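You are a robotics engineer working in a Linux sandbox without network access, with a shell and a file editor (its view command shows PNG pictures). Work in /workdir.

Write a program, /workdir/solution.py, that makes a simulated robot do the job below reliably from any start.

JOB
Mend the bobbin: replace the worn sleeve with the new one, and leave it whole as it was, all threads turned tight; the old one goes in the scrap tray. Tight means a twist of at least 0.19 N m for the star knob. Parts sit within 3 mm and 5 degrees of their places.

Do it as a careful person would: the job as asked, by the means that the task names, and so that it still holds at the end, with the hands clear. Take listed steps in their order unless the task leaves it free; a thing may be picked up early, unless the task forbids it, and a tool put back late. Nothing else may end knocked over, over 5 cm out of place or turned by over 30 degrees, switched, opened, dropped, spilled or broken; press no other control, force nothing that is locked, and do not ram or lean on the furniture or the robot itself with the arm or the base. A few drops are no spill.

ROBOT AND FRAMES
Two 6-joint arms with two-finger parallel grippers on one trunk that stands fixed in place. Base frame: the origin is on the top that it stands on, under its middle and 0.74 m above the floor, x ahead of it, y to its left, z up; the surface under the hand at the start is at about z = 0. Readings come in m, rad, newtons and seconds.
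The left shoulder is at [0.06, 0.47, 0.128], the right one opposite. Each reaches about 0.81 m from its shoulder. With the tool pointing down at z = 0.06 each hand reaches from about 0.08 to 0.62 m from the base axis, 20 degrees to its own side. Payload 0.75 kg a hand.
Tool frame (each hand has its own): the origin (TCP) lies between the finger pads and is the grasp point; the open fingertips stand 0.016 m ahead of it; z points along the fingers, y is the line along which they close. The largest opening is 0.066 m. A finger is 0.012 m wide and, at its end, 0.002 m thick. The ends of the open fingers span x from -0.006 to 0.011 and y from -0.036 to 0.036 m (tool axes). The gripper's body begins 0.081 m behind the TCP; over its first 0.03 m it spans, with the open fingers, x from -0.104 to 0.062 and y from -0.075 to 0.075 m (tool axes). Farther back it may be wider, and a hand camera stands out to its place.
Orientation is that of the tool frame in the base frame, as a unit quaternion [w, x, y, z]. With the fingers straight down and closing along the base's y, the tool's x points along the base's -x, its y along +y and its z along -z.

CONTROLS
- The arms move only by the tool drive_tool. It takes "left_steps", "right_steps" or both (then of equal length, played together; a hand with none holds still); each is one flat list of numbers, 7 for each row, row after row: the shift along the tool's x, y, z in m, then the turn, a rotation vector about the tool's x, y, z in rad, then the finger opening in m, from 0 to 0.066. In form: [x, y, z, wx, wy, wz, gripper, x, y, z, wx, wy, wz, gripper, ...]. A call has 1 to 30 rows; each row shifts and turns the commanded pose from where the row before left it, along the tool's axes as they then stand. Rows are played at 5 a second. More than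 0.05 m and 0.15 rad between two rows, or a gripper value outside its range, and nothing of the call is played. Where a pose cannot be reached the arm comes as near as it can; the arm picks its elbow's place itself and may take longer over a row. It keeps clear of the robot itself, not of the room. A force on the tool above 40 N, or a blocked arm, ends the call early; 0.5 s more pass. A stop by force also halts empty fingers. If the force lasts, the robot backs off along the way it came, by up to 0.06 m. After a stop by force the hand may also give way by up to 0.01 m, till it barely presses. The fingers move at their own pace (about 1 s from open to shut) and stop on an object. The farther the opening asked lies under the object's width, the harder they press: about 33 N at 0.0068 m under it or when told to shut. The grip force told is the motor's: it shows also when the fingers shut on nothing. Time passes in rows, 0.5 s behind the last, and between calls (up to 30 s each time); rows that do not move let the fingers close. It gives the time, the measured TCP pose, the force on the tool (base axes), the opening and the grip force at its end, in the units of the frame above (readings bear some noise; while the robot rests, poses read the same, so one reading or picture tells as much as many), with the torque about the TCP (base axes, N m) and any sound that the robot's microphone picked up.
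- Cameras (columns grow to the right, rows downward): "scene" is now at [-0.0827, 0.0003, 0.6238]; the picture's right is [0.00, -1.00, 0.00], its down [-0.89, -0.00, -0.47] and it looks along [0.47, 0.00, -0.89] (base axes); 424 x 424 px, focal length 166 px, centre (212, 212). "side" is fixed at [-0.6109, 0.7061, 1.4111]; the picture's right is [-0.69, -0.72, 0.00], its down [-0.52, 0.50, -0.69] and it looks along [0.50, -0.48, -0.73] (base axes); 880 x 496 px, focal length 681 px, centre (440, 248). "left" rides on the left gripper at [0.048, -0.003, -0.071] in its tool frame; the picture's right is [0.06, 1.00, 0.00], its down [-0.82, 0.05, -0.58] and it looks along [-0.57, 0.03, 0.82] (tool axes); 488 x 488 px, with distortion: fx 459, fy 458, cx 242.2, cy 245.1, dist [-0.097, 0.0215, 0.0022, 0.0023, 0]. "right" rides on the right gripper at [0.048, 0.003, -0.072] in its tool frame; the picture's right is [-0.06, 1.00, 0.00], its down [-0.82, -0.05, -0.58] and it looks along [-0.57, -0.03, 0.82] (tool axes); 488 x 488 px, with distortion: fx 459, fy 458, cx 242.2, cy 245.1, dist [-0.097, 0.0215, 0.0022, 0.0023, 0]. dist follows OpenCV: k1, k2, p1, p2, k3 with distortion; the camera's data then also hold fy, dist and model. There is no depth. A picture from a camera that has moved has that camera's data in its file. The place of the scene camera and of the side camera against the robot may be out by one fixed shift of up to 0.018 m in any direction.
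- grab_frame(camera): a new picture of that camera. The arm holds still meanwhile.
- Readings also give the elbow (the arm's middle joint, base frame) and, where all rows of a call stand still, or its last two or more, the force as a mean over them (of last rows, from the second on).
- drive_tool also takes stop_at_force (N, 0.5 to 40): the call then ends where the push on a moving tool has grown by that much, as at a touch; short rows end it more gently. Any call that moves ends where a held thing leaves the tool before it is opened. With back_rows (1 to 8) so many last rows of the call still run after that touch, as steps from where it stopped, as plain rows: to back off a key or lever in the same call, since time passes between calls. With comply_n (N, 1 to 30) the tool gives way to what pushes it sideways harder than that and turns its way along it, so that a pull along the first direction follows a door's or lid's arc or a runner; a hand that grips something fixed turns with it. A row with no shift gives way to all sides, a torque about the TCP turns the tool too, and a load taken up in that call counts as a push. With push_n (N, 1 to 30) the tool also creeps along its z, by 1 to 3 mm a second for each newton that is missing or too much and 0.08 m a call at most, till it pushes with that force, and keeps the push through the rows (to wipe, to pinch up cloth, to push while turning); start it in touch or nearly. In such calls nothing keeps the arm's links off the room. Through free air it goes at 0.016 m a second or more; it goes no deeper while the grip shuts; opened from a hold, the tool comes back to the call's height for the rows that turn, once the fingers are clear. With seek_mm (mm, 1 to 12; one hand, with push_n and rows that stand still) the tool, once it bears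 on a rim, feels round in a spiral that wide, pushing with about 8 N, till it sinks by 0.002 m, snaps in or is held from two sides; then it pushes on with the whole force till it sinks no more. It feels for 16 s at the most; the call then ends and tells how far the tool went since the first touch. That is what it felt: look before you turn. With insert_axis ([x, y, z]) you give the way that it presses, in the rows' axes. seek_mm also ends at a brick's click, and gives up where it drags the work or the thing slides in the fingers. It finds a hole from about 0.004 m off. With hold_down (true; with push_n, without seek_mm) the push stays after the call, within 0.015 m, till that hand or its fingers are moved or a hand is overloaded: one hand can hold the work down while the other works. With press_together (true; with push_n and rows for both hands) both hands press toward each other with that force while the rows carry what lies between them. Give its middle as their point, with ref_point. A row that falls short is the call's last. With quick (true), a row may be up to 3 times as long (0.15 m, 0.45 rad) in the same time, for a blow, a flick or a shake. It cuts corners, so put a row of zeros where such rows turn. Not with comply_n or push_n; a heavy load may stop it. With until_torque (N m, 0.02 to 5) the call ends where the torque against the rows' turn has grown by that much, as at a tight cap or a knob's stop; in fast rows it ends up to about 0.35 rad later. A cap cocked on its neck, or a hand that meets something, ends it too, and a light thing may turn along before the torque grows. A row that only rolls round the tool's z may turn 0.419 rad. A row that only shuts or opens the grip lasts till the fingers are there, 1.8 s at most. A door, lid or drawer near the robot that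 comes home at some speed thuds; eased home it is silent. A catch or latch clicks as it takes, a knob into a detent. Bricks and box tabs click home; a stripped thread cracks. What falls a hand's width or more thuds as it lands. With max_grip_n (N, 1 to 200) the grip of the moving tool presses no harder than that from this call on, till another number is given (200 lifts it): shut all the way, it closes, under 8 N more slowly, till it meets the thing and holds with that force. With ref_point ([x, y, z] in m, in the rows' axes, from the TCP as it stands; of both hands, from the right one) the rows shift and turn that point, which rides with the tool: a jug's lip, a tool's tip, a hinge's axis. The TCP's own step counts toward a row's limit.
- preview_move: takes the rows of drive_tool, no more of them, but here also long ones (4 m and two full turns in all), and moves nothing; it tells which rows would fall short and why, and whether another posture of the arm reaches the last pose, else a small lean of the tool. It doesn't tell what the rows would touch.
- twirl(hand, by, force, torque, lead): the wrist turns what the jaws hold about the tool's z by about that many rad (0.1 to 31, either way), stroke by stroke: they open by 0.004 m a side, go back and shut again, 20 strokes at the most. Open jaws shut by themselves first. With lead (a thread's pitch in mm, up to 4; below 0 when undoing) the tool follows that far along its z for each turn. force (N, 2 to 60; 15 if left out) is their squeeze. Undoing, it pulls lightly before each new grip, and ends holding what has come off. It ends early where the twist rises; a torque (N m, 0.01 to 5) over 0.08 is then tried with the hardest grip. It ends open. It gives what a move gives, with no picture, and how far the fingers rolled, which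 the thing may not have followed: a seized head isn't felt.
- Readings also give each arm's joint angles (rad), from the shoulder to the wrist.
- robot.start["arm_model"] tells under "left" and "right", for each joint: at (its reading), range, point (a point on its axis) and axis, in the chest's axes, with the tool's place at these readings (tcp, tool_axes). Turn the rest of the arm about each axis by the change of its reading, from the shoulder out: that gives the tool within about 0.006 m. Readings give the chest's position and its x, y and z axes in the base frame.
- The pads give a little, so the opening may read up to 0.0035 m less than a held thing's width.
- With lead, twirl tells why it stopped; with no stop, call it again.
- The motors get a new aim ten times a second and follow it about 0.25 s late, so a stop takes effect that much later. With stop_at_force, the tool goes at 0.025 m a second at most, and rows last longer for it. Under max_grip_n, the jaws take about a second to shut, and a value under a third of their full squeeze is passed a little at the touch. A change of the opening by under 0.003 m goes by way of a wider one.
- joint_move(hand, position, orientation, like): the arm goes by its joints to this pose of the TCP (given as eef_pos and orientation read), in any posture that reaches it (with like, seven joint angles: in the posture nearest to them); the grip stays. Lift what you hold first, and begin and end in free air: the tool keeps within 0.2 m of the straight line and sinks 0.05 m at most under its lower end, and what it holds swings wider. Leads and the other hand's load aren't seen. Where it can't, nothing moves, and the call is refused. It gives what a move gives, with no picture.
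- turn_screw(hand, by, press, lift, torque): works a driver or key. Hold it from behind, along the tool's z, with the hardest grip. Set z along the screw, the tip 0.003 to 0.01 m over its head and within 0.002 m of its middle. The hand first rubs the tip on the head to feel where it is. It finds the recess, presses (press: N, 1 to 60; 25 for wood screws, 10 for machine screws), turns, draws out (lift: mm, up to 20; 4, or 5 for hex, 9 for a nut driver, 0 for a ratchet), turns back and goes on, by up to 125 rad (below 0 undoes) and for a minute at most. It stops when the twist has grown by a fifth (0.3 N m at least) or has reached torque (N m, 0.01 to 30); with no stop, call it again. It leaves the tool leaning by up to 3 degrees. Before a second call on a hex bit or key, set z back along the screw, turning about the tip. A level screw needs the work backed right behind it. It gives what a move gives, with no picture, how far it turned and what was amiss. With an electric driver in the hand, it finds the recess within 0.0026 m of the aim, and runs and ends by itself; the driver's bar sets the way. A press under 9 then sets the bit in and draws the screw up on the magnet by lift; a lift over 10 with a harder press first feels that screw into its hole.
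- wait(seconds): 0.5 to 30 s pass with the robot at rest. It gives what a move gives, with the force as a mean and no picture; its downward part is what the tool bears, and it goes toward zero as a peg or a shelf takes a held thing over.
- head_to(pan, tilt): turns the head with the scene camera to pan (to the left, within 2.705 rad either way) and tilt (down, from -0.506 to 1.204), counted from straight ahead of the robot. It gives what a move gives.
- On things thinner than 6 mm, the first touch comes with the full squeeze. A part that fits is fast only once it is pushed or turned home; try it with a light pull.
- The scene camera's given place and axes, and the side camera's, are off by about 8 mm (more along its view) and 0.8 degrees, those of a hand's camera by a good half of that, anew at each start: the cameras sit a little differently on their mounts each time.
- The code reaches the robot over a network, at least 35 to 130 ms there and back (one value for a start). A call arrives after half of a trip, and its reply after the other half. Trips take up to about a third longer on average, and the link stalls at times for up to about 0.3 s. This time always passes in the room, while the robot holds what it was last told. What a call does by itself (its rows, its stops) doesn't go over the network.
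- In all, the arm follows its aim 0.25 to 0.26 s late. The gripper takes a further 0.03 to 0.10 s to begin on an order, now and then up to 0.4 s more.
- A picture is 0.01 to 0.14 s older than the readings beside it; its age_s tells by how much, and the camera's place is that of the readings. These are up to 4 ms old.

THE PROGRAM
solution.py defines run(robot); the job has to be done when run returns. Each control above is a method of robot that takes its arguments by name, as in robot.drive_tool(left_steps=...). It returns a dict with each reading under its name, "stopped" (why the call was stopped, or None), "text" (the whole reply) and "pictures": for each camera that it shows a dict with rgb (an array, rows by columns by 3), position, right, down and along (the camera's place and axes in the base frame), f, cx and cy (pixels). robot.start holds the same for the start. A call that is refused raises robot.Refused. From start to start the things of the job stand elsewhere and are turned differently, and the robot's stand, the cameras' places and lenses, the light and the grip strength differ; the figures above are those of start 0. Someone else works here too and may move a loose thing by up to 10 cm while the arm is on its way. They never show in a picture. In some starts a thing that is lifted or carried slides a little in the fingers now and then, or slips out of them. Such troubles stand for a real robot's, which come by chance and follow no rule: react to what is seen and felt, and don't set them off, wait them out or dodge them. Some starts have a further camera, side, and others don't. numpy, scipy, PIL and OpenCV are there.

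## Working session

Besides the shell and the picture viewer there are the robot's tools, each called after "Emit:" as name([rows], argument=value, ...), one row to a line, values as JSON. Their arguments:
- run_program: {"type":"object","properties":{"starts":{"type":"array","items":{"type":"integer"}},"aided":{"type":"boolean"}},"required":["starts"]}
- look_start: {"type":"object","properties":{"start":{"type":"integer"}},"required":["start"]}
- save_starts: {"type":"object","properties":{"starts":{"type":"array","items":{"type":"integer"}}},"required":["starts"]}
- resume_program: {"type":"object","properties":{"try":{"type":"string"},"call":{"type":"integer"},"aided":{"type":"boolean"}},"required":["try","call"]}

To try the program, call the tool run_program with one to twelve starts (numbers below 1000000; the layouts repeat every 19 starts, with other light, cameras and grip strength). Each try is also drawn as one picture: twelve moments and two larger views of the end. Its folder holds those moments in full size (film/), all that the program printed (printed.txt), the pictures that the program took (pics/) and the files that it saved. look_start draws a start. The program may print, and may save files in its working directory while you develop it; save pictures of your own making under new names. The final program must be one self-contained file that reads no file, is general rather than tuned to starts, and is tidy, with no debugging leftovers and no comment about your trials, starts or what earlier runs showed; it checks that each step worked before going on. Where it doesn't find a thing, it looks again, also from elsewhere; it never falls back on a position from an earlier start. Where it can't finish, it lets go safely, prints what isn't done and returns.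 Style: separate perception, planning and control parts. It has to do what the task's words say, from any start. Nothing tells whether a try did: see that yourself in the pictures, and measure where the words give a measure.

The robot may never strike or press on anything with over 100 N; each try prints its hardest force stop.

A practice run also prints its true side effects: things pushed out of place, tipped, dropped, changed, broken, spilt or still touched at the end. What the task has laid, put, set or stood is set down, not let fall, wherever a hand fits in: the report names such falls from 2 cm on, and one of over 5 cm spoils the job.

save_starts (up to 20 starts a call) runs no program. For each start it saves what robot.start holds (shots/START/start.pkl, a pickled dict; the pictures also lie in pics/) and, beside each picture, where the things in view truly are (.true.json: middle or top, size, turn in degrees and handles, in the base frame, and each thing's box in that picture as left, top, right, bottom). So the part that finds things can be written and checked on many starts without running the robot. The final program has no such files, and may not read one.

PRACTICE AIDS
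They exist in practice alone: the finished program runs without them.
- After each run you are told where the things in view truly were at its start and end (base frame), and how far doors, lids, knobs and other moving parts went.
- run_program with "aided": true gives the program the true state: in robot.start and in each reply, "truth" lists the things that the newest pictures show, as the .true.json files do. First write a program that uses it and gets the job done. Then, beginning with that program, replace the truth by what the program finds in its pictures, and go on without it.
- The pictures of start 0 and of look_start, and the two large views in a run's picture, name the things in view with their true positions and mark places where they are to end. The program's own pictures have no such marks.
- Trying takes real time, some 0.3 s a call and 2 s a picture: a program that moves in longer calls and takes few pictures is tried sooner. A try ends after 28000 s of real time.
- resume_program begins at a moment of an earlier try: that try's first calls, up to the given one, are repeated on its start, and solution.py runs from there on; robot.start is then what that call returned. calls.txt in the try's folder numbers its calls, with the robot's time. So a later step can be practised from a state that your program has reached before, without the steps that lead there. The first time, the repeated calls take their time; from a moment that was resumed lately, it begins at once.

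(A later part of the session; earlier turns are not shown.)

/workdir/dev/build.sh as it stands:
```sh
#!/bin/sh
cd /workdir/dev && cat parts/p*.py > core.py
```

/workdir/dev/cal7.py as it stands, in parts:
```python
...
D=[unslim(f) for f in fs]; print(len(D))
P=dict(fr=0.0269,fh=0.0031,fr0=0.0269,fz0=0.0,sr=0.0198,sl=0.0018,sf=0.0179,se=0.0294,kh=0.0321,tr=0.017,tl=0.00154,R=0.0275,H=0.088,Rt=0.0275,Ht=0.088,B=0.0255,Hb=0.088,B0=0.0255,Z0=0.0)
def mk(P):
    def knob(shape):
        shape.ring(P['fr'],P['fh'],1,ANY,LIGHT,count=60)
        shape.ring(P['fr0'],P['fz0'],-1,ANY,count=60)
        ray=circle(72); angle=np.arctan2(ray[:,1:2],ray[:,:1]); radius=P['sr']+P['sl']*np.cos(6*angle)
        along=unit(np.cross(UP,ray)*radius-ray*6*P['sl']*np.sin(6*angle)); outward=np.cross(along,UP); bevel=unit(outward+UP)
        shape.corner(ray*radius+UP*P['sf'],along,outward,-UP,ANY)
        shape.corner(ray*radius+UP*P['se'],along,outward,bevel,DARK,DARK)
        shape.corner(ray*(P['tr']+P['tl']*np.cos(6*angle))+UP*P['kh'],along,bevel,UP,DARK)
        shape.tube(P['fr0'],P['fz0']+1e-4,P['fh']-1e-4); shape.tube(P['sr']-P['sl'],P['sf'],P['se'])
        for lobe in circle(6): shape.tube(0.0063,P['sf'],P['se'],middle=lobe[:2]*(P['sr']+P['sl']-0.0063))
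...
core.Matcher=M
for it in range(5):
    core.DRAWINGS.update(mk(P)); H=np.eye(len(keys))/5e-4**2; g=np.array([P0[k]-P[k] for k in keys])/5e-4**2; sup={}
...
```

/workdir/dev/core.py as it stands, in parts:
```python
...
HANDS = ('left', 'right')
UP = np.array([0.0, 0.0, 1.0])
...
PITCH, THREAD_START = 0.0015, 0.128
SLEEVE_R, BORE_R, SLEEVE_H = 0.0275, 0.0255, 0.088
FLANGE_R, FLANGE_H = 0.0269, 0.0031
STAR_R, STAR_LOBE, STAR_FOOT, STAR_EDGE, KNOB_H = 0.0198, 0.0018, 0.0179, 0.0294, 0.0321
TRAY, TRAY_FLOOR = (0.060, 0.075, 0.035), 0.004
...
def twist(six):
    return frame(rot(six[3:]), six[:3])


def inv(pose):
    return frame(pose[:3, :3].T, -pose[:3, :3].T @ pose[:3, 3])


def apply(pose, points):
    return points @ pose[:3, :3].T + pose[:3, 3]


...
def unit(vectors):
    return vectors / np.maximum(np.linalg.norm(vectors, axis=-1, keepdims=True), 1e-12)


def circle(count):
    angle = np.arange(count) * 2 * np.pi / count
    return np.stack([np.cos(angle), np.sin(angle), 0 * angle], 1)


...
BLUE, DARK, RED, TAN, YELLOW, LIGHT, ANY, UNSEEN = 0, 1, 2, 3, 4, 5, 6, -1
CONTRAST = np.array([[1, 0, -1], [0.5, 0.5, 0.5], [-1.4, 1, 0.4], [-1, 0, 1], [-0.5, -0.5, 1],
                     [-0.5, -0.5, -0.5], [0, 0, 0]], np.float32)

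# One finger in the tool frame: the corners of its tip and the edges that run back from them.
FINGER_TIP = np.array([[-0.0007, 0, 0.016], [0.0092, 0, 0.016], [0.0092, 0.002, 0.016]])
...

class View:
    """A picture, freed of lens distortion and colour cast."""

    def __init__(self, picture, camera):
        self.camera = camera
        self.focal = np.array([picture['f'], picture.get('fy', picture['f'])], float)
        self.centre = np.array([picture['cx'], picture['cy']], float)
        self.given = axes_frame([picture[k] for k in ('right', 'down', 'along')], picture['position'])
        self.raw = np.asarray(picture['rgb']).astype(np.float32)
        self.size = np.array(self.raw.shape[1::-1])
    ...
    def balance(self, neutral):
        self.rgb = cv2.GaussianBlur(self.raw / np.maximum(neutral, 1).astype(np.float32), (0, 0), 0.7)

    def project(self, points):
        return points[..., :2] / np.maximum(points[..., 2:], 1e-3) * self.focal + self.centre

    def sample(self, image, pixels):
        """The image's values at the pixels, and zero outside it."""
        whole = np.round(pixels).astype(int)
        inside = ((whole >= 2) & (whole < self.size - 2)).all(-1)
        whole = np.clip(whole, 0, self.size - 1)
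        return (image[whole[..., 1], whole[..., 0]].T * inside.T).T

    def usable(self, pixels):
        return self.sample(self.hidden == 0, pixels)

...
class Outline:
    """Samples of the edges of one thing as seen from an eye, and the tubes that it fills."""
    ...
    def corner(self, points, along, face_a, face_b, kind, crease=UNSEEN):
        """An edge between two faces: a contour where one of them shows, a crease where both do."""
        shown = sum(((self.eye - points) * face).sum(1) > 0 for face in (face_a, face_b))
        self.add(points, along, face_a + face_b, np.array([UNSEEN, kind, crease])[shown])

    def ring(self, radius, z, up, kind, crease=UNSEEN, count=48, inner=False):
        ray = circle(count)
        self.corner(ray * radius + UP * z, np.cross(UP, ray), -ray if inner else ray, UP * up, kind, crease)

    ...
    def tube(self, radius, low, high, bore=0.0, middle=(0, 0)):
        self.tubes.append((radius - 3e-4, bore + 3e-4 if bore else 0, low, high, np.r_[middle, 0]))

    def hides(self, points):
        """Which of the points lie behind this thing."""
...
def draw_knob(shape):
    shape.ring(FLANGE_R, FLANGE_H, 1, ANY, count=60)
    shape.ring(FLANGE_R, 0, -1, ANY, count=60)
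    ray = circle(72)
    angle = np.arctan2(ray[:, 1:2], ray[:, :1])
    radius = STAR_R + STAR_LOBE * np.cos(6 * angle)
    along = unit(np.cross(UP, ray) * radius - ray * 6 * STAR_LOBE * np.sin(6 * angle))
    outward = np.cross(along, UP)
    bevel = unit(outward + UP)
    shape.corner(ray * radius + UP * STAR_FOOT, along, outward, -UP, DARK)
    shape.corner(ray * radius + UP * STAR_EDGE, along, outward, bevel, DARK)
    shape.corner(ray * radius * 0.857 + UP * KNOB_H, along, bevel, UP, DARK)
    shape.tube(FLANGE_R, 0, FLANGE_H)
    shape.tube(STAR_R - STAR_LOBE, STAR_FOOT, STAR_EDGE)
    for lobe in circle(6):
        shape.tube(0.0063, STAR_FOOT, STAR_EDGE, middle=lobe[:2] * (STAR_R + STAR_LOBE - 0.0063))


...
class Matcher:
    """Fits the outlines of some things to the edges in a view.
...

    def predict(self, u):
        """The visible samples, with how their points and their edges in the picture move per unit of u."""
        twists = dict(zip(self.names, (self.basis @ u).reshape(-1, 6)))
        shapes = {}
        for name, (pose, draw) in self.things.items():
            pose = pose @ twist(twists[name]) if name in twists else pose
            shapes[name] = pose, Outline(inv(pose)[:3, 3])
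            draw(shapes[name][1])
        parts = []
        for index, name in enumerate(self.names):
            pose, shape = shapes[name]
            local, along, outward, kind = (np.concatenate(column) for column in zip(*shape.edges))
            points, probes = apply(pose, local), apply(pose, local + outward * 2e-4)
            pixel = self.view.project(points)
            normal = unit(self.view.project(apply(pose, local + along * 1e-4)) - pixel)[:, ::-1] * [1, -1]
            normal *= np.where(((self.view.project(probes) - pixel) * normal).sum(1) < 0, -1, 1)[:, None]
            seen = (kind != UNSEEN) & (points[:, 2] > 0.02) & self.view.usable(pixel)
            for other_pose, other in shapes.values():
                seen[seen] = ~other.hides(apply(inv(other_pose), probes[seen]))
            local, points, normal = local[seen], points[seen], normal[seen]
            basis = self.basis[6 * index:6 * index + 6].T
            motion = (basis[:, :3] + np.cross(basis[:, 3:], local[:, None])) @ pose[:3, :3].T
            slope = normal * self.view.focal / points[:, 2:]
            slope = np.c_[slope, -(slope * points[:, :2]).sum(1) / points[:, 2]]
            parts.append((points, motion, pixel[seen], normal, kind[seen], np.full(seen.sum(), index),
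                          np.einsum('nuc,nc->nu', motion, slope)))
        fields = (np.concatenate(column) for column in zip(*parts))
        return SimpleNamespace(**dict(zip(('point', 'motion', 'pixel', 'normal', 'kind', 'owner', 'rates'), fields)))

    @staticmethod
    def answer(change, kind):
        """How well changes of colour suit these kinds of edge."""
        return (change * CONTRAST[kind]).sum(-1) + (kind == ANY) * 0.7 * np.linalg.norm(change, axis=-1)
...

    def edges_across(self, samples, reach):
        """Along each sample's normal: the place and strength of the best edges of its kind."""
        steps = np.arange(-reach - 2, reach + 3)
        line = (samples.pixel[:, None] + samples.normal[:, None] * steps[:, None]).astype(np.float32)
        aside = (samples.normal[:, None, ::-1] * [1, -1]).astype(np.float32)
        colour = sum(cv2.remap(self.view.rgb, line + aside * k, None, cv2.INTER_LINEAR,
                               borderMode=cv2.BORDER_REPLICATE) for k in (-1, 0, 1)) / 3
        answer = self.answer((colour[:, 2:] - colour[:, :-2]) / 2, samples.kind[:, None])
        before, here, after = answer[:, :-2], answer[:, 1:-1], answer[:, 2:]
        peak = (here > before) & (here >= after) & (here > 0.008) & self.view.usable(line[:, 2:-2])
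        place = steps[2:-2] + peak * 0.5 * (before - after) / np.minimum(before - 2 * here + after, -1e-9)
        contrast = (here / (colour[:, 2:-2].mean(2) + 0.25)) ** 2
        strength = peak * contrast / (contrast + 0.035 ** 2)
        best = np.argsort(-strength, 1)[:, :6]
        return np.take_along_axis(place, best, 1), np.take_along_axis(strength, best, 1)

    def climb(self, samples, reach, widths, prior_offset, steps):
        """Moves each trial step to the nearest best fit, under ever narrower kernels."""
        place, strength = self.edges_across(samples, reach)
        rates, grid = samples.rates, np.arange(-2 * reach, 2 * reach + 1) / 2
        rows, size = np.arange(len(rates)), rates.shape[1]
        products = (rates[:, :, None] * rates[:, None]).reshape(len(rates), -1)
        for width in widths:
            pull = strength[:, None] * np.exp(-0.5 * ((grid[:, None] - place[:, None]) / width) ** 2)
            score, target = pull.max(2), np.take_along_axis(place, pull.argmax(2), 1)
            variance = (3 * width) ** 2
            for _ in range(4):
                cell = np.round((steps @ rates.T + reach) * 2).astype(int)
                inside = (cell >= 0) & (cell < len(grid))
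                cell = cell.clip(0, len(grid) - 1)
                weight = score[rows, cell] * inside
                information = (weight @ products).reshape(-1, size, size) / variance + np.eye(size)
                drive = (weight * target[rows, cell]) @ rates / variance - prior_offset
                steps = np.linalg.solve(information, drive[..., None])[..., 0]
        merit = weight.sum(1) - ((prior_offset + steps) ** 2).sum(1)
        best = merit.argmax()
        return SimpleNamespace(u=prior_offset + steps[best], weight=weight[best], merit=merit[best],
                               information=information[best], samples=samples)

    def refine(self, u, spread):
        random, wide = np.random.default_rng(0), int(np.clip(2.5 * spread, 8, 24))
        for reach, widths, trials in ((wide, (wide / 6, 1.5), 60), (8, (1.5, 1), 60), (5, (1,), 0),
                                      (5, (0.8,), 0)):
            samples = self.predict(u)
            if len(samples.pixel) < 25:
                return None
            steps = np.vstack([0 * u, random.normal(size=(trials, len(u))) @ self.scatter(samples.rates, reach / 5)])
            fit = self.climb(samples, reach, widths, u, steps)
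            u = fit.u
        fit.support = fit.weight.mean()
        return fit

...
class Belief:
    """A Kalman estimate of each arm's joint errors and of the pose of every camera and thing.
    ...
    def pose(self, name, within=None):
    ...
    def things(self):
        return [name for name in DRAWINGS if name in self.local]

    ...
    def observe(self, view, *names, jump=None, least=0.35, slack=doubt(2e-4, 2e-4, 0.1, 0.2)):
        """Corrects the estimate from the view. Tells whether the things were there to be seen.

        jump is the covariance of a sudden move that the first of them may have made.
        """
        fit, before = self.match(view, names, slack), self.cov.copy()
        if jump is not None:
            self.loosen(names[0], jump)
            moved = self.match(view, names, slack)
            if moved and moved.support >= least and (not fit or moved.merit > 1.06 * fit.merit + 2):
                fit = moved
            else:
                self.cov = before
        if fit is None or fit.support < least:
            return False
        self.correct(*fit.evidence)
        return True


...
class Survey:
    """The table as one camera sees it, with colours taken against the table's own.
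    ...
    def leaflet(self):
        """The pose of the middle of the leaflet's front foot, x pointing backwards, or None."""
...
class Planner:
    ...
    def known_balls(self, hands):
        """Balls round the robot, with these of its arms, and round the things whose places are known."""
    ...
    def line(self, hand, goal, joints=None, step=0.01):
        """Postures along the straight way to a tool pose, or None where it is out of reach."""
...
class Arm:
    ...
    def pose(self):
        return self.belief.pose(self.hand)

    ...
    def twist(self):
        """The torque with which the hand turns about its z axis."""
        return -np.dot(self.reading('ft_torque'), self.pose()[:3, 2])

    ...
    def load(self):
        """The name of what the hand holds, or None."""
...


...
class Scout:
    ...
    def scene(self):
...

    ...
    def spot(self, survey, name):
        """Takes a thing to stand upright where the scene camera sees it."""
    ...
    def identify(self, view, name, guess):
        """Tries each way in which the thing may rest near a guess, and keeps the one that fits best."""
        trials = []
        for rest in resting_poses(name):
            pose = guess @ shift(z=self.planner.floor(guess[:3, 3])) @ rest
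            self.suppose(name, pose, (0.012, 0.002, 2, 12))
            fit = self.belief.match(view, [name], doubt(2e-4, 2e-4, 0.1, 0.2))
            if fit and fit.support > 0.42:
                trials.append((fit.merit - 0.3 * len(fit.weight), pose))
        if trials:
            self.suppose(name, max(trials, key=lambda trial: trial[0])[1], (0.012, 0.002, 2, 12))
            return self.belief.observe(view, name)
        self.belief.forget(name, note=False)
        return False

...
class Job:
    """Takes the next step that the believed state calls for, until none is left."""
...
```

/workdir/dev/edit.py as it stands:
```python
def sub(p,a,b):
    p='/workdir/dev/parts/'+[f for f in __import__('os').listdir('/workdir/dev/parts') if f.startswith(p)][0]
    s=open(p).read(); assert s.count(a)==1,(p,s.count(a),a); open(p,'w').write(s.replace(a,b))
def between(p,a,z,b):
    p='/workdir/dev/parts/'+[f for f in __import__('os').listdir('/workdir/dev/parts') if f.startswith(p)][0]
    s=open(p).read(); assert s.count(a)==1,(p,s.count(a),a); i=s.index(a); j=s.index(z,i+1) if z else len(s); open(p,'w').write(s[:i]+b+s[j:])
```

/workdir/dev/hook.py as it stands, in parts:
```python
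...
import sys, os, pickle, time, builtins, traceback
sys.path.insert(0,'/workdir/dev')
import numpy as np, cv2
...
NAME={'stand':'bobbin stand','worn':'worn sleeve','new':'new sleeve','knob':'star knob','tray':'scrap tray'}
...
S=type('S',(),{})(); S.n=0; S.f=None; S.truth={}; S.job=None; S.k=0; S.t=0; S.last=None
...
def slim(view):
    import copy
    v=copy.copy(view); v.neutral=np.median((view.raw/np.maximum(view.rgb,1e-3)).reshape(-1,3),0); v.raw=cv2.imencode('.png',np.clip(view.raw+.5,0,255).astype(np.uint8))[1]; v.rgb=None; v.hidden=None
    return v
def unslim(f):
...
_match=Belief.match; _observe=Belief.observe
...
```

```bash
cd /workdir; sed -i "s|        shape.ring(P\['fr0'\],P\['fz0'\],-1,ANY,count=60)|        pass|; s|shape.tube(P\['fr0'\],P\['fz0'\]+1e-4,P\['fh'\]-1e-4)|shape.tube(P['fr'],0,P['fh']-1e-4)|; s|range(5):|range(8):|; s|sf=0.0179,se=0.0294|sf=0.019,se=0.029|; s|sr=0.0198,sl=0.0018|sr=0.02,sl=0.0019|" dev/cal7.py; export OMP_NUM_THREADS=1 OPENBLAS_NUM_THREADS=1; python3 dev/cal7.py | tail -6
```

```text
{'stand+knob+worn': 0.81, 'stand+knob+new': 0.81, 'knob': 0.751, 'new': 0.766, 'worn': 0.82, 'stand+new': 0.751, 'stand+worn': 0.733}
fr=27.13(0.06) fh=2.69(0.24) fr0=26.90(0.50) fz0=0.00(0.50) sr=20.09(0.05) sl=1.92(0.01) sf=19.59(0.22) se=28.89(0.21) kh=32.00(0.33) tr=17.00(0.36) tl=1.66(0.07) R=27.46(0.05) Rt=27.37(0.06) Ht=88.90(0.25) B=25.60(0.06) Hb=88.13(0.25) B0=25.67(0.08) Z0=0.01(0.47)
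{'stand+knob+worn': 0.81, 'stand+knob+new': 0.81, 'knob': 0.752, 'new': 0.766, 'worn': 0.82, 'stand+new': 0.751, 'stand+worn': 0.733}
fr=27.13(0.06) fh=2.69(0.24) fr0=26.90(0.50) fz0=0.00(0.50) sr=20.09(0.05) sl=1.92(0.01) sf=19.60(0.22) se=28.89(0.21) kh=31.99(0.33) tr=17.00(0.36) tl=1.66(0.07) R=27.45(0.05) Rt=27.37(0.06) Ht=88.90(0.25) B=25.60(0.06) Hb=88.13(0.25) B0=25.67(0.08) Z0=0.01(0.47)
{'stand+knob+worn': 0.81, 'stand+knob+new': 0.81, 'knob': 0.752, 'new': 0.766, 'worn': 0.82, 'stand+new': 0.751, 'stand+worn': 0.733}
fr=27.13(0.06) fh=2.69(0.24) fr0=26.90(0.50) fz0=0.00(0.50) sr=20.09(0.05) sl=1.92(0.01) sf=19.60(0.22) se=28.89(0.21) kh=31.99(0.33) tr=17.00(0.36) tl=1.66(0.07) R=27.46(0.05) Rt=27.37(0.06) Ht=88.90(0.25) B=25.60(0.06) Hb=88.13(0.25) B0=25.67(0.08) Z0=0.01(0.47)
```

```bash
cd /workdir; cat > /tmp/e.py <<'EOF'
import sys; sys.path.insert(0,'/workdir/dev')
from edit import *
sub('p0','SLEEVE_R, BORE_R, SLEEVE_H = 0.0275, 0.0255, 0.088','SLEEVE_R, BORE_R, SLEEVE_H = 0.0276, 0.0256, 0.088')
sub('p0','FLANGE_R, FLANGE_H = 0.0269, 0.0031','FLANGE_R, FLANGE_H = 0.0271, 0.0028')
sub('p0','0.0198, 0.0018, 0.0179, 0.0294, 0.0321','0.0201, 0.0019, 0.0196, 0.0289, 0.032')
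sub('p1','''    shape.ring(FLANGE_R, FLANGE_H, 1, ANY, count=60)
    shape.ring(FLANGE_R, 0, -1, ANY, count=60)
''','''    shape.ring(FLANGE_R, FLANGE_H, 1, ANY, LIGHT, 60)
    if shape.eye[2] < 0.005:
        shape.ring(FLANGE_R, 0, -1, ANY, ANY, 60)
''')
sub('p1','''along, outward, -UP, DARK)''','''along, outward, -UP, ANY)''')
sub('p1','''along, outward, bevel, DARK)
    shape.corner(ray * radius * 0.857''','''along, outward, bevel, DARK, DARK)
    shape.corner(ray * radius * 0.85''')
sub('p1','shape.tube(FLANGE_R, 0, FLANGE_H)','shape.tube(FLANGE_R, 1e-4, FLANGE_H - 1e-4)')
sub('p1','merit = weight.sum(1) - ((','merit = (weight - 0.3).sum(1) - ((')
sub('p2','moved.merit > 1.06 * fit.merit + 2','moved.merit > 1.03 * fit.merit + 2')
sub('p6','trials.append((fit.merit - 0.3 * len(fit.weight), pose))','trials.append((fit.merit, pose))')
EOF
python3 /tmp/e.py; dev/build.sh; cat > dev/t_survey.py <<'EOF'
import sys,glob,json,pickle; sys.path.insert(0,'/workdir/dev')
import hook; from hook import *
Belief.match=hook._match; Belief.observe=hook._observe; S.f=open('/dev/null','w')
fits=[]
def match(self,view,names,slack):
    f=hook._match(self,view,names,slack); fits.append((names,f)); return f
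Belief.match=match
for s in sorted(glob.glob('shots/*'),key=lambda p:int(p.split('/')[-1])):
    start=pickle.load(open(s+'/start.pkl','rb')); T={t['name']:t for t in json.load(open(s+'/pics/000_scene.true.json')) if 'centre' in t} if 0 else None
    j=json.load(open(glob.glob(s+'/pics/*scene.true.json')[0])); j=j if isinstance(j,list) else j.get('things',j)
    T={t['name']:t for t in j if 'centre' in t}
    job=Job(SimpleNamespace(start=start)); b=job.belief; fits.clear(); t0=time.time()
    sv=Survey(View(start['pictures']['scene'],'scene'),b.pose('scene eye'),job.planner.known_balls(HANDS)); job.planner.leaflet=sv.leaflet()
    out=[]
    for n in ('stand','tray','new'):
        ok=job.scout.spot(sv,n)
    for n in ('stand','tray','new'):
        t=T.get(NAME[n]); out.append(f'{n} '+(str(((b.pose(n)[:2,3]-t['centre'][:2])*1e3).round()) if t and n in b.local else f'{n in b.local}/{bool(t)}'))
    print(s,*out,[('+'.join(n),round(float(f.support),2) if f else None) for n,f in fits],f'{time.time()-t0:.1f}')
EOF
export OMP_NUM_THREADS=1 OPENBLAS_NUM_THREADS=1; python3 dev/t_survey.py; python3 - <<'EOF'
import sys,glob; sys.path.insert(0,'dev')
import hook; from hook import *
b,v,names,slack=unslim('runs/017_start3/fit/015_005_stand.pkl'); print(b.pose('stand')[:3,3])
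ls=Matcher.likely_starts
def f(s,samples,spread):
    r=ls(s,samples,spread); print('spread',spread,[(s.basis@u)[:3].round(3) for u in r]); return r
Matcher.likely_starts=f
for names in (['stand'],['stand','knob','worn']):
    fit=hook._match(b,v,names,slack); print(fit.support,fit.evidence[2][:6])
EOF
```

```text
shots/0 stand [11.  1.] tray [11.  8.] new [13. -6.] [('stand', 0.88), ('tray', 0.78), ('new', 0.81)] 0.6
shots/1 stand [-6.  3.] tray [-2. 10.] new [-9.  1.] [('stand', 0.89), ('tray', 0.74), ('new', 0.63)] 0.6
shots/2 stand [-7. -4.] tray [-6.  1.] new [-6. -7.] [('stand', 0.91), ('tray', 0.71), ('new', 0.73)] 0.6
shots/3 stand [12.  6.] tray True/False new [12. -0.] [('stand', 0.85), ('tray', 0.79), ('new', 0.84)] 0.5
shots/4 stand [-17.   1.] tray True/False new [-18.  -4.] [('stand', 0.91), ('tray', 0.76), ('new', 0.77)] 0.6
shots/5 stand [-3.  6.] tray [ 1. 14.] new [-5.  3.] [('stand', 0.9), ('tray', 0.8), ('new', 0.76)] 0.6
shots/6 stand [5. 9.] tray [ 6. 15.] new [8. 4.] [('stand', 0.94), ('tray', 0.78), ('new', 0.79)] 0.6
shots/7 stand True/False tray True/False new [-10.  -2.] [('stand', 0.92), ('tray', 0.76), ('new', 0.76)] 0.6
shots/8 stand [13. -3.] tray True/False new [15. -7.] [('stand', 0.9), ('tray', 0.78), ('new', 0.85)] 0.6
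shots/9 stand [ -5. -13.] tray [-4. -7.] new [  0. -15.] [('stand', 0.9), ('tray', 0.75), ('new', 0.76)] 0.6
shots/10 stand [-8. -4.] tray [-5.  1.] new [-8. -7.] [('stand', 0.93), ('tray', 0.76), ('new', 0.72)] 0.6
shots/11 stand [12.  1.] tray True/False new [ 6. -7.] [('stand', 0.79), ('tray', 0.76), ('new', 0.83)] 0.6
shots/12 stand [8. 4.] tray True/False new [ 6. -2.] [('stand', 0.87), ('tray', 0.76), ('new', 0.88)] 0.6
shots/13 stand [-2.  4.] tray [-1. 13.] new [-1. -5.] [('stand', 0.69), ('tray', 0.79), ('new', 0.76)] 0.6
shots/14 stand [  3. -10.] tray True/False new [ -0. -12.] [('stand', 0.93), ('tray', 0.75), ('new', 0.75)] 0.6
shots/15 stand [-11.   9.] tray [-10.  14.] new [-8.  7.] [('stand', 0.9), ('tray', 0.78), ('new', 0.83)] 0.6
shots/16 stand [12. 12.] tray [12. 20.] new [15.  6.] [('stand', 0.79), ('tray', 0.77), ('new', 0.82)] 0.6
shots/17 stand [5. 2.] tray [ 7. 10.] new [ 3. -4.] [('stand', 0.85), ('tray', 0.77), ('new', 0.76)] 0.6
shots/18 stand [ 0. 12.] tray [ 2. 16.] new [-3. 10.] [('stand', 0.94), ('tray', 0.77), ('new', 0.75)] 0.6
[ 0.1777 -0.0749  0.    ]
spread 6.4127990865251405 [array([0.001, 0.003, 0.008]), array([-0.007, -0.014, -0.012]), array([-0.026,  0.001, -0.004])]
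0.8198160689318005 [ 0.0026 -0.0024 -0.0037  0.0014  0.0016 -0.0109]
spread 7.280418418091453 [array([ 0.003, -0.005, -0.024]), array([ 0.001,  0.014, -0.007]), array([-0.001, -0.018,  0.004])]
0.8026589813289213 [-0.002  -0.0004  0.0031  0.0002 -0.0032 -0.0135]
```

```bash
cd /workdir; cat > dev/t_cap.py <<'EOF'
"""Capture reliability: move the prior away from the best fit by a draw from it, and fit again."""
import sys,glob,random,copy; sys.path.insert(0,'/workdir/dev')
import hook; from hook import *
random.seed(1); rng=np.random.default_rng(0); groups={}
for r in ['016_start0']+[f'017_start{i}' for i in range(1,7)]:
    g=lambda p: sorted(glob.glob(f'runs/{r}/fit/*_{p}.pkl'))
    for k,fs in {'fingers':g('left')[:1]+g('right')[:1],'scene stand':g('stand')[:1],'scene tray':g('tray')[:1],'scene new':g('new')[:1],'first':g('stand+knob+worn')[1:2],'new table':g('new')[2:3],'sleeve held':g('new')[10:14:2]+g('worn')[3:6:2],'knob':g('knob')[1::8]}.items(): groups.setdefault(k,[]).extend(fs)
class M(Matcher):
    def fit(s): S.m=s; return Matcher.fit(s)
core.Matcher=M
for k,fs in groups.items():
    if sys.argv[1:] and not any(a in k for a in sys.argv[1:]): continue
    bad=n=0; t=0; why=[]
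    for f in fs:
        b,v,names,slack=unslim(f); ref=hook._match(b,v,names,slack); m=S.m
        if not ref or ref.support<0.55: continue
        tw=(m.basis@ref.u).reshape(-1,6)
        for trial in range(max(3,40//len(fs))):
            d=(m.basis@rng.normal(size=len(ref.u))*1.15).reshape(-1,6); things=dict(m.things)
            for i,nm in enumerate(names): things[nm]=(m.things[nm][0]@twist(tw[i])@inv(twist(d[i])),m.things[nm][1])
            t0=time.time(); fit=Matcher(v,things,names,m.basis).fit(); t+=time.time()-t0; n+=1
            if not fit or fit.support<ref.support-0.12: bad+=1; why.append(round(float(fit.support),2) if fit else None)
    print(f'{k}: {bad}/{n} bad, {t/n:.2f}s each',why,flush=True)
EOF
export OMP_NUM_THREADS=1 OPENBLAS_NUM_THREADS=1; time python3 dev/t_cap.py
```

```text
fingers: 1/42 bad, 0.10s each [0.49]
scene stand: 16/35 bad, 0.10s each [0.59, 0.67, 0.6, 0.64, 0.58, 0.59, 0.58, 0.7, 0.6, 0.62, 0.74, 0.68, 0.59, 0.41, 0.7, 0.76]
scene tray: 3/35 bad, 0.10s each [0.58, 0.57, 0.65]
scene new: 0/35 bad, 0.11s each []
first: 6/35 bad, 0.25s each [0.56, 0.63, 0.61, 0.29, 0.57, 0.53]
new table: 0/30 bad, 0.15s each []
sleeve held: 24/72 bad, 0.15s each [0.43, None, 0.13, 0.13, 0.38, 0.14, 0.2, 0.24, 0.39, 0.04, 0.23, 0.5, 0.47, 0.47, 0.27, 0.27, 0.37, 0.31, 0.34, 0.26, 0.52, 0.31, 0.27, 0.22]
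knob: 13/96 bad, 0.16s each [0.49, 0.35, 0.41, 0.39, 0.26, 0.4, 0.47, 0.51, 0.49, 0.42, 0.37, 0.29, 0.47]
real	1m10.236s
user	1m8.262s
sys	0m1.952s
```

```bash
cd /workdir; cat > /tmp/e.py <<'EOF'
import sys; sys.path.insert(0,'/workdir/dev')
from edit import *
sub('p1','''CONTRAST = np.array([[1, 0, -1], [0.5, 0.5, 0.5], [-1.4, 1, 0.4], [-1, 0, 1], [-0.5, -0.5, 1],
                     [-0.5, -0.5, -0.5], [0, 0, 0]], np.float32)
''','''CONTRAST = np.array([[1, 0, -1], [0.5, 0.5, 0.5], [-1.4, 1, 0.4], [-1, 0, 1], [-0.5, -0.5, 1],
                     [-0.5, -0.5, -0.5], [0, 0, 0]], np.float32)
DIRECTIONS = circle(12)[:, :2].astype(np.float32)
''')
sub('p1','''class View:
''','''def edge_answer(change, kind):
    """How well changes of colour suit these kinds of edge."""
    return (change * CONTRAST[kind]).sum(-1) + (kind == ANY) * 0.7 * np.linalg.norm(change, axis=-1)


def edge_strength(answer, colour, half):
    """An answer as a share of a clear edge; half is the contrast that counts half."""
    contrast = (answer.clip(0) / (colour.mean(-1) + 0.25)) ** 2
    return contrast / (contrast + half ** 2)


class View:
''')
sub('p1','''        self.rgb = cv2.GaussianBlur(self.raw / np.maximum(neutral, 1).astype(np.float32), (0, 0), 0.7)
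''','''        self.rgb = cv2.GaussianBlur(self.raw / np.maximum(neutral, 1).astype(np.float32), (0, 0), 0.7)
        self.slopes, self.edge_maps = [np.gradient(self.rgb, axis=axis) for axis in (1, 0)], {}

    def edge_map(self, kind, direction):
        """The strength of the edges of one kind that face one of the DIRECTIONS."""
        if (kind, direction) not in self.edge_maps:
            x, y = DIRECTIONS[direction]
            across, along = x * self.slopes[0] + y * self.slopes[1], x * self.slopes[1] - y * self.slopes[0]
            answer = edge_answer(across, kind) - abs(edge_answer(along, kind))
            self.edge_maps[kind, direction] = edge_strength(answer, self.rgb, 0.035).astype(np.float32)
        return self.edge_maps[kind, direction] * (self.hidden == 0)
''')
between('p1','    def predict(self, u):','    def edges_across','''    def predict(self, u):
        """The visible samples: local point, pixel, outward normal, kind, owner, and pixels moved per unit of u."""
        twists = dict(zip(self.names, (self.basis @ u).reshape(-1, 6)))
        shapes = {}
        for name, (pose, draw) in self.things.items():
            pose = pose @ twist(twists[name]) if name in twists else pose
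            shapes[name] = pose, Outline(inv(pose)[:3, 3])
            draw(shapes[name][1])
        parts = []
        for index, name in enumerate(self.names):
            pose, shape = shapes[name]
            local, along, outward, kind = (np.concatenate(column) for column in zip(*shape.edges))
            points, probes = apply(pose, local), apply(pose, local + outward * 2e-4)
            pixel = self.view.project(points)
            normal = unit(self.view.project(apply(pose, local + along * 1e-4)) - pixel)[:, ::-1] * [1, -1]
            normal *= np.where(((self.view.project(probes) - pixel) * normal).sum(1) < 0, -1, 1)[:, None]
            seen = (kind != UNSEEN) & (points[:, 2] > 0.02) & self.view.usable(pixel)
            for other_pose, other in shapes.values():
                seen[seen] = ~other.hides(apply(inv(other_pose), probes[seen]))
            local, points, normal = local[seen], points[seen], normal[seen]
            slope = normal * self.view.focal / points[:, 2:]
            slope = np.c_[slope, -(slope * points[:, :2]).sum(1) / points[:, 2]] @ pose[:3, :3]
            rates = np.c_[slope, np.cross(local, slope)] @ self.basis[6 * index:6 * index + 6]
            parts.append((local, pixel[seen], normal, kind[seen], np.full(seen.sum(), index), rates))
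        return self.gather(parts)

    @staticmethod
    def gather(parts):
        fields = (np.concatenate(column) for column in zip(*parts))
        return SimpleNamespace(**dict(zip(('local', 'pixel', 'normal', 'kind', 'owner', 'rates'), fields)))

''')
between('p1','        answer = self.answer((colour','        best = np.argsort(-strength','''        answer = edge_answer((colour[:, 2:] - colour[:, :-2]) / 2, samples.kind[:, None])
        before, here, after = answer[:, :-2], answer[:, 1:-1], answer[:, 2:]
        peak = (here > before) & (here >= after) & (here > 0.008) & self.view.usable(line[:, 2:-2])
        place = steps[2:-2] + peak * 0.5 * (before - after) / np.minimum(before - 2 * here + after, -1e-9)
        strength = peak * edge_strength(here, colour[:, 2:-2], 0.035)
''')
between('p1','    def refine(self',None,'''    def refine(self, u):
        """Climbs to the best fit near u."""
        random = np.random.default_rng(0)
        for reach, widths, trials in ((12, (2.5, 1.5, 1), 60), (5, (1,), 0), (5, (0.8,), 0)):
            samples = self.predict(u)
            if len(samples.pixel) < 25:
                return None
            stiffness = samples.rates.T @ samples.rates / len(samples.rates) / (reach / 5) ** 2
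            scatter = np.linalg.cholesky(np.linalg.inv(stiffness + np.eye(len(u))))
            steps = np.vstack([0 * u, random.normal(size=(trials, len(u))) @ scatter.T])
            fit = self.climb(samples, reach, widths, u, steps)
            u = fit.u
        fit.support = fit.weight.mean()
        return fit

    def pixels_at(self, samples, draws):
        """Where the samples lie in the picture under each of many values of u."""
        twists = (draws @ self.basis.T).reshape(len(draws), -1, 6)
        points = np.zeros((len(draws), len(samples.local), 3))
        for index, name in enumerate(self.names):
            own, turns = samples.owner == index, Rotation.from_rotvec(twists[:, index, 3:]).as_matrix()
            moved = samples.local[own] @ turns.transpose(0, 2, 1) + twists[:, index, None, :3]
            points[:, own] = apply(self.things[name][0], moved)
        return self.view.project(points)

    def search(self, spread):
        """Breeds draws from the prior on ever sharper maps of the edges. Gives the best few unlike ones."""
        random, size = np.random.default_rng(0), self.basis.shape[1]
        probe = random.normal(size=(3, size))
        samples = self.gather([vars(self.predict(u)).values() for u in (0 * probe[0], *probe, *-probe)])
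        samples = self.gather([[field[random.permutation(len(field))[:0] if False else slice(None, None, len(field) // 160 + 1)]
                                for field in vars(samples).values()]])
        keys, layer = np.unique(np.c_[samples.kind, (samples.normal @ DIRECTIONS.T).argmax(1)], axis=0, return_inverse=True)
        maps = [self.view.edge_map(*key) for key in keys.tolist()]
        draws = 1.3 * random.normal(size=(3000, size))
        for width in np.geomspace(np.clip(spread / 5, 1.5, 12), 1, 3):
            cell = int(width / 1.5) + 1
            soft = np.array([cv2.GaussianBlur(cv2.dilate(image, np.ones((2 * cell - 1,) * 2))[::cell, ::cell], (0, 0), 0.7 * width / cell)
                             for image in maps])
            soft = np.pad(soft, [(0, 0), (1, 1), (1, 1)])

            def cost(draws):
                x, y = (self.pixels_at(samples, draws) / cell + 1.5).clip(0, soft.shape[-1] - 1).astype(int).transpose(2, 0, 1)
                return 0.5 * (draws ** 2).sum(1) - soft[layer, y, x].sum(1)

            costs = cost(draws)
            draws, costs = draws[np.argsort(costs)[:200]], np.sort(costs)[:200]
            for _ in range(GENS):
                first, second = (random.permutation(draws) for _ in range(2))
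                offspring = draws + (first - second) * random.uniform(0, 1, (len(draws), 1)) ** 2
                new = cost(offspring)
                draws, costs = np.where((new < costs)[:, None], offspring, draws), np.minimum(new, costs)
        starts, draws = [], draws[np.argsort(costs)]
        pixels = self.pixels_at(samples, draws)
        while len(draws) and len(starts) < 4:
            starts.append(draws[0])
            unlike = abs(((pixels - pixels[0]) * samples.normal).sum(2)).mean(1) > 1.5
            draws, pixels = draws[unlike], pixels[unlike]
        return starts

    def fit(self):
        start = np.zeros(self.basis.shape[1])
        rates = self.predict(start).rates
        if len(rates) < 25:
            return None
        spread = np.percentile(np.linalg.norm(rates, axis=1), 80)
        starts = [start] + (self.search(spread) if spread > 3 else [])
        return max(filter(None, map(self.refine, starts)), key=lambda fit: fit.merit, default=None)
GENS=12

''')
EOF
python3 /tmp/e.py; dev/build.sh; sed -i 's/v.rgb=None; v.hidden=None/v.rgb=None; v.hidden=None; v.slopes=None; v.edge_maps=None/' dev/hook.py; export OMP_NUM_THREADS=1 OPENBLAS_NUM_THREADS=1; time python3 dev/t_cap.py
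```

```text
fingers: 1/42 bad, 0.12s each [0.49]
scene stand: 16/35 bad, 0.18s each [0.59, 0.71, 0.59, 0.64, 0.59, 0.59, 0.59, 0.54, 0.61, 0.64, 0.75, 0.7, 0.54, 0.49, 0.7, 0.77]
scene tray: 3/35 bad, 0.14s each [0.59, 0.56, 0.65]
scene new: 0/35 bad, 0.18s each []
first: 2/35 bad, 0.35s each [0.54, 0.57]
new table: 0/30 bad, 0.27s each []
sleeve held: 15/72 bad, 0.25s each [None, 0.41, 0.5, 0.08, 0.47, 0.55, 0.03, 0.42, 0.28, 0.37, 0.5, 0.4, 0.26, 0.33, 0.16]
knob: 5/96 bad, 0.24s each [0.49, 0.41, 0.31, 0.4, 0.51]
real	2m28.023s
user	2m26.167s
sys	0m1.816s
```

```bash
cd /workdir; ls; ls dev dev/parts runs | head -120; wc -l dev/parts/*; cat dev/build.sh
```

```text
dev
pics
runs
shots
solution.py
start0
dev:
FG.json
G.json
__pycache__
build.sh
cal1.pkl
cal1.py
cal2.py
cal3.py
cal4.py
cal5.py
cal6.py
cal7.py
core.py
core_v1.py
edit.py
ex.py
geo0.py
hook.py
kin.py
mont.py
parts
parts_v1
sag.py
sh.sh
t1.py
t2.py
t3.py
t4.py
t5.py
t_cap.py
t_fit.py
t_m.py
t_survey.py
t_z.py
vis.py
wrap.py

dev/parts:
p0_base.py
p1_vision.py
p2_belief.py
p3_survey.py
p4_plan.py
p5_control.py
p6_job.py

runs:
002_start0
003_start0
004_start0
005_start0
006_start0
006_start11
006_start16
007_start0
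008_start0
009_start0
010_start0
011_start0
012_start0
013_start0
014_start0
015_start0
016_start0
017_start1
017_start2
017_start3
017_start4
017_start5
017_start6
018_start1
019_start1
020_start1
  165 dev/parts/p0_base.py
  348 dev/parts/p1_vision.py
  165 dev/parts/p2_belief.py
  117 dev/parts/p3_survey.py
  247 dev/parts/p4_plan.py
  148 dev/parts/p5_control.py
  553 dev/parts/p6_job.py
 1743 total
#!/bin/sh
cd /workdir/dev && cat parts/p*.py > core.py
```

```bash
cd /workdir; cat dev/parts/p0_base.py
```

```text
"""Mends the sanding bobbin: knob off, worn sleeve into the tray, new sleeve on, knob tight.

Perception fits the parts' outlines to the pictures and keeps one Kalman estimate of the parts
and of the arms' own errors. Planning picks postures and ways that keep clear of the room.
Control drives the soft joints. The job ties them together and checks every step.
"""
from collections import Counter
from contextlib import suppress
from functools import partial
from types import SimpleNamespace

import cv2
import numpy as np
from scipy.spatial.transform import Rotation

HANDS = ('left', 'right')
UP = np.array([0.0, 0.0, 1.0])
WIDE_OPEN = 0.066

# Sizes in metres. Each thing's frame lies in the middle of its underside, z up.
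PLATE = (0.0504, 0.0655, 0.014)
COLLAR_R, COLLAR_TOP = 0.029, 0.030
DRUM_R, CHAMFER_FOOT, CHAMFER_R, DRUM_TOP = 0.025, 0.116, 0.0228, 0.119
STUD_R, STUD_TIP_R, STUD_TOP = 0.0049, 0.004, 0.133
PITCH, THREAD_START = 0.0015, 0.128
SLEEVE_R, BORE_R, SLEEVE_H = 0.0276, 0.0256, 0.088
FLANGE_R, FLANGE_H = 0.0271, 0.0028
STAR_R, STAR_LOBE, STAR_FOOT, STAR_EDGE, KNOB_H = 0.0201, 0.0019, 0.0196, 0.0289, 0.032
TRAY, TRAY_FLOOR = (0.060, 0.075, 0.035), 0.004
CLEATS = (0.073, 0.088, 0.015)
LEAFLET_HALF, LEAFLET_DEPTH, LEAFLET_LEAN, LEAFLET_H = 0.21, 0.193, 0.125, 0.265

TITLE = {'stand': 'bobbin stand', 'tray': 'scrap tray', 'knob': 'star knob', 'worn': 'worn sleeve',
         'new': 'new sleeve'}
MIDDLE = {'stand': 0.0, 'tray': 0.0, 'knob': KNOB_H / 2, 'worn': SLEEVE_H / 2, 'new': SLEEVE_H / 2}


class Trouble(Exception):
    """A step did not work out."""


# =================================================================================================
# Geometry
# =================================================================================================

def frame(turn=np.eye(3), place=(0, 0, 0)):
    pose = np.eye(4)
    pose[:3, :3], pose[:3, 3] = turn, place
    return pose


def shift(x=0.0, y=0.0, z=0.0):
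    return frame(place=(x, y, z))


def rot(vector):
    return cv2.Rodrigues(np.asarray(vector, float))[0]


def rotvec(matrix):
    return Rotation.from_matrix(matrix).as_rotvec()


def spin(angle):
    return frame(rot(UP * angle))


def twist(six):
    return frame(rot(six[3:]), six[:3])


def inv(pose):
    return frame(pose[:3, :3].T, -pose[:3, :3].T @ pose[:3, 3])


def apply(pose, points):
    return points @ pose[:3, :3].T + pose[:3, 3]


def adjoint(pose):
    turn = pose[:3, :3]
    return np.block([[turn, np.cross(pose[:3, 3], turn.T).T], [np.zeros((3, 3)), turn]])


def unit(vectors):
    return vectors / np.maximum(np.linalg.norm(vectors, axis=-1, keepdims=True), 1e-12)


def circle(count):
    angle = np.arange(count) * 2 * np.pi / count
    return np.stack([np.cos(angle), np.sin(angle), 0 * angle], 1)


def lean(pose):
    """The angle between a frame's z axis and its parent's."""
    return np.arccos(np.clip(pose[2, 2], -1, 1))


def heading(pose):
    return np.arctan2(pose[1, 0], pose[0, 0])


def headed(pose, angle):
    """The pose turned about its own z axis so that its x axis heads this way in the room."""
    return pose @ spin(angle - heading(pose))


def wrap(angle):
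    return (angle + np.pi) % (2 * np.pi) - np.pi


def axes_frame(columns, place):
    u, _, vt = np.linalg.svd(np.array(columns, float).T)
    return frame(u @ vt, place)


class Chain:
    """The kinematics of one arm."""

    def __init__(self, start, hand):
        model = start['arm_model'][hand]
        chest = axes_frame(start['chest axes'], start['chest position'])
        self.moving = [i for i, (low, high) in enumerate(model['range']) if high > low]
        self.start = np.array(model['at'])[self.moving]
        self.low, self.high = np.array(model['range'])[self.moving].T
        self.points = apply(chest, np.array(model['point'])[self.moving])
        self.axes = unit(np.array(model['axis'])[self.moving] @ chest[:3, :3].T)
        self.start_tool = chest @ axes_frame(model['tool_axes'], model['tcp'])
        self.shoulder = self.points[1]

    def links(self, joints):
        """The tool's pose, and a point and the direction of each joint's axis."""
        pose, points, axes = np.eye(4), [], []
        for point, axis, angle in zip(self.points, self.axes, joints - self.start):
            points.append(apply(pose, point))
            axes.append(pose[:3, :3] @ axis)
            turn = rot(axis * angle)
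            pose = pose @ frame(turn, point - turn @ point)
        return pose @ self.start_tool, np.array(points), np.array(axes)

    def tool(self, joints):
        return self.links(joints)[0]

    def solve(self, goal, seed):
        """The joint angles near the seed that put the tool at the goal, or None."""
        joints = np.array(seed, float)
        for _ in range(30):
            pose, points, axes = self.links(joints)
            miss = np.r_[goal[:3, 3] - pose[:3, 3], rotvec(goal[:3, :3] @ pose[:3, :3].T)]
            if np.abs(miss).max() < 3e-5:
                return joints
            rates = np.vstack([np.cross(axes, pose[:3, 3] - points).T, axes.T])
            step = np.linalg.solve(rates.T @ rates + 1e-5 * np.eye(6), rates.T @ miss)
            joints = joints + step * min(1, 0.5 / np.abs(step).max())
        return None

    def margin(self, joints):
        """How far a posture is from the joints' ends and from a stretched elbow or wrist."""
        _, points, _ = self.links(joints)
        upper, fore = unit(points[2] - points[1]), unit(points[4] - points[2])
        bend = np.arccos(np.clip(upper @ fore, -1, 1))
        return min((joints - self.low).min(), (self.high - joints).min(), bend - 0.3,
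                   joints[4] - 0.15)
```

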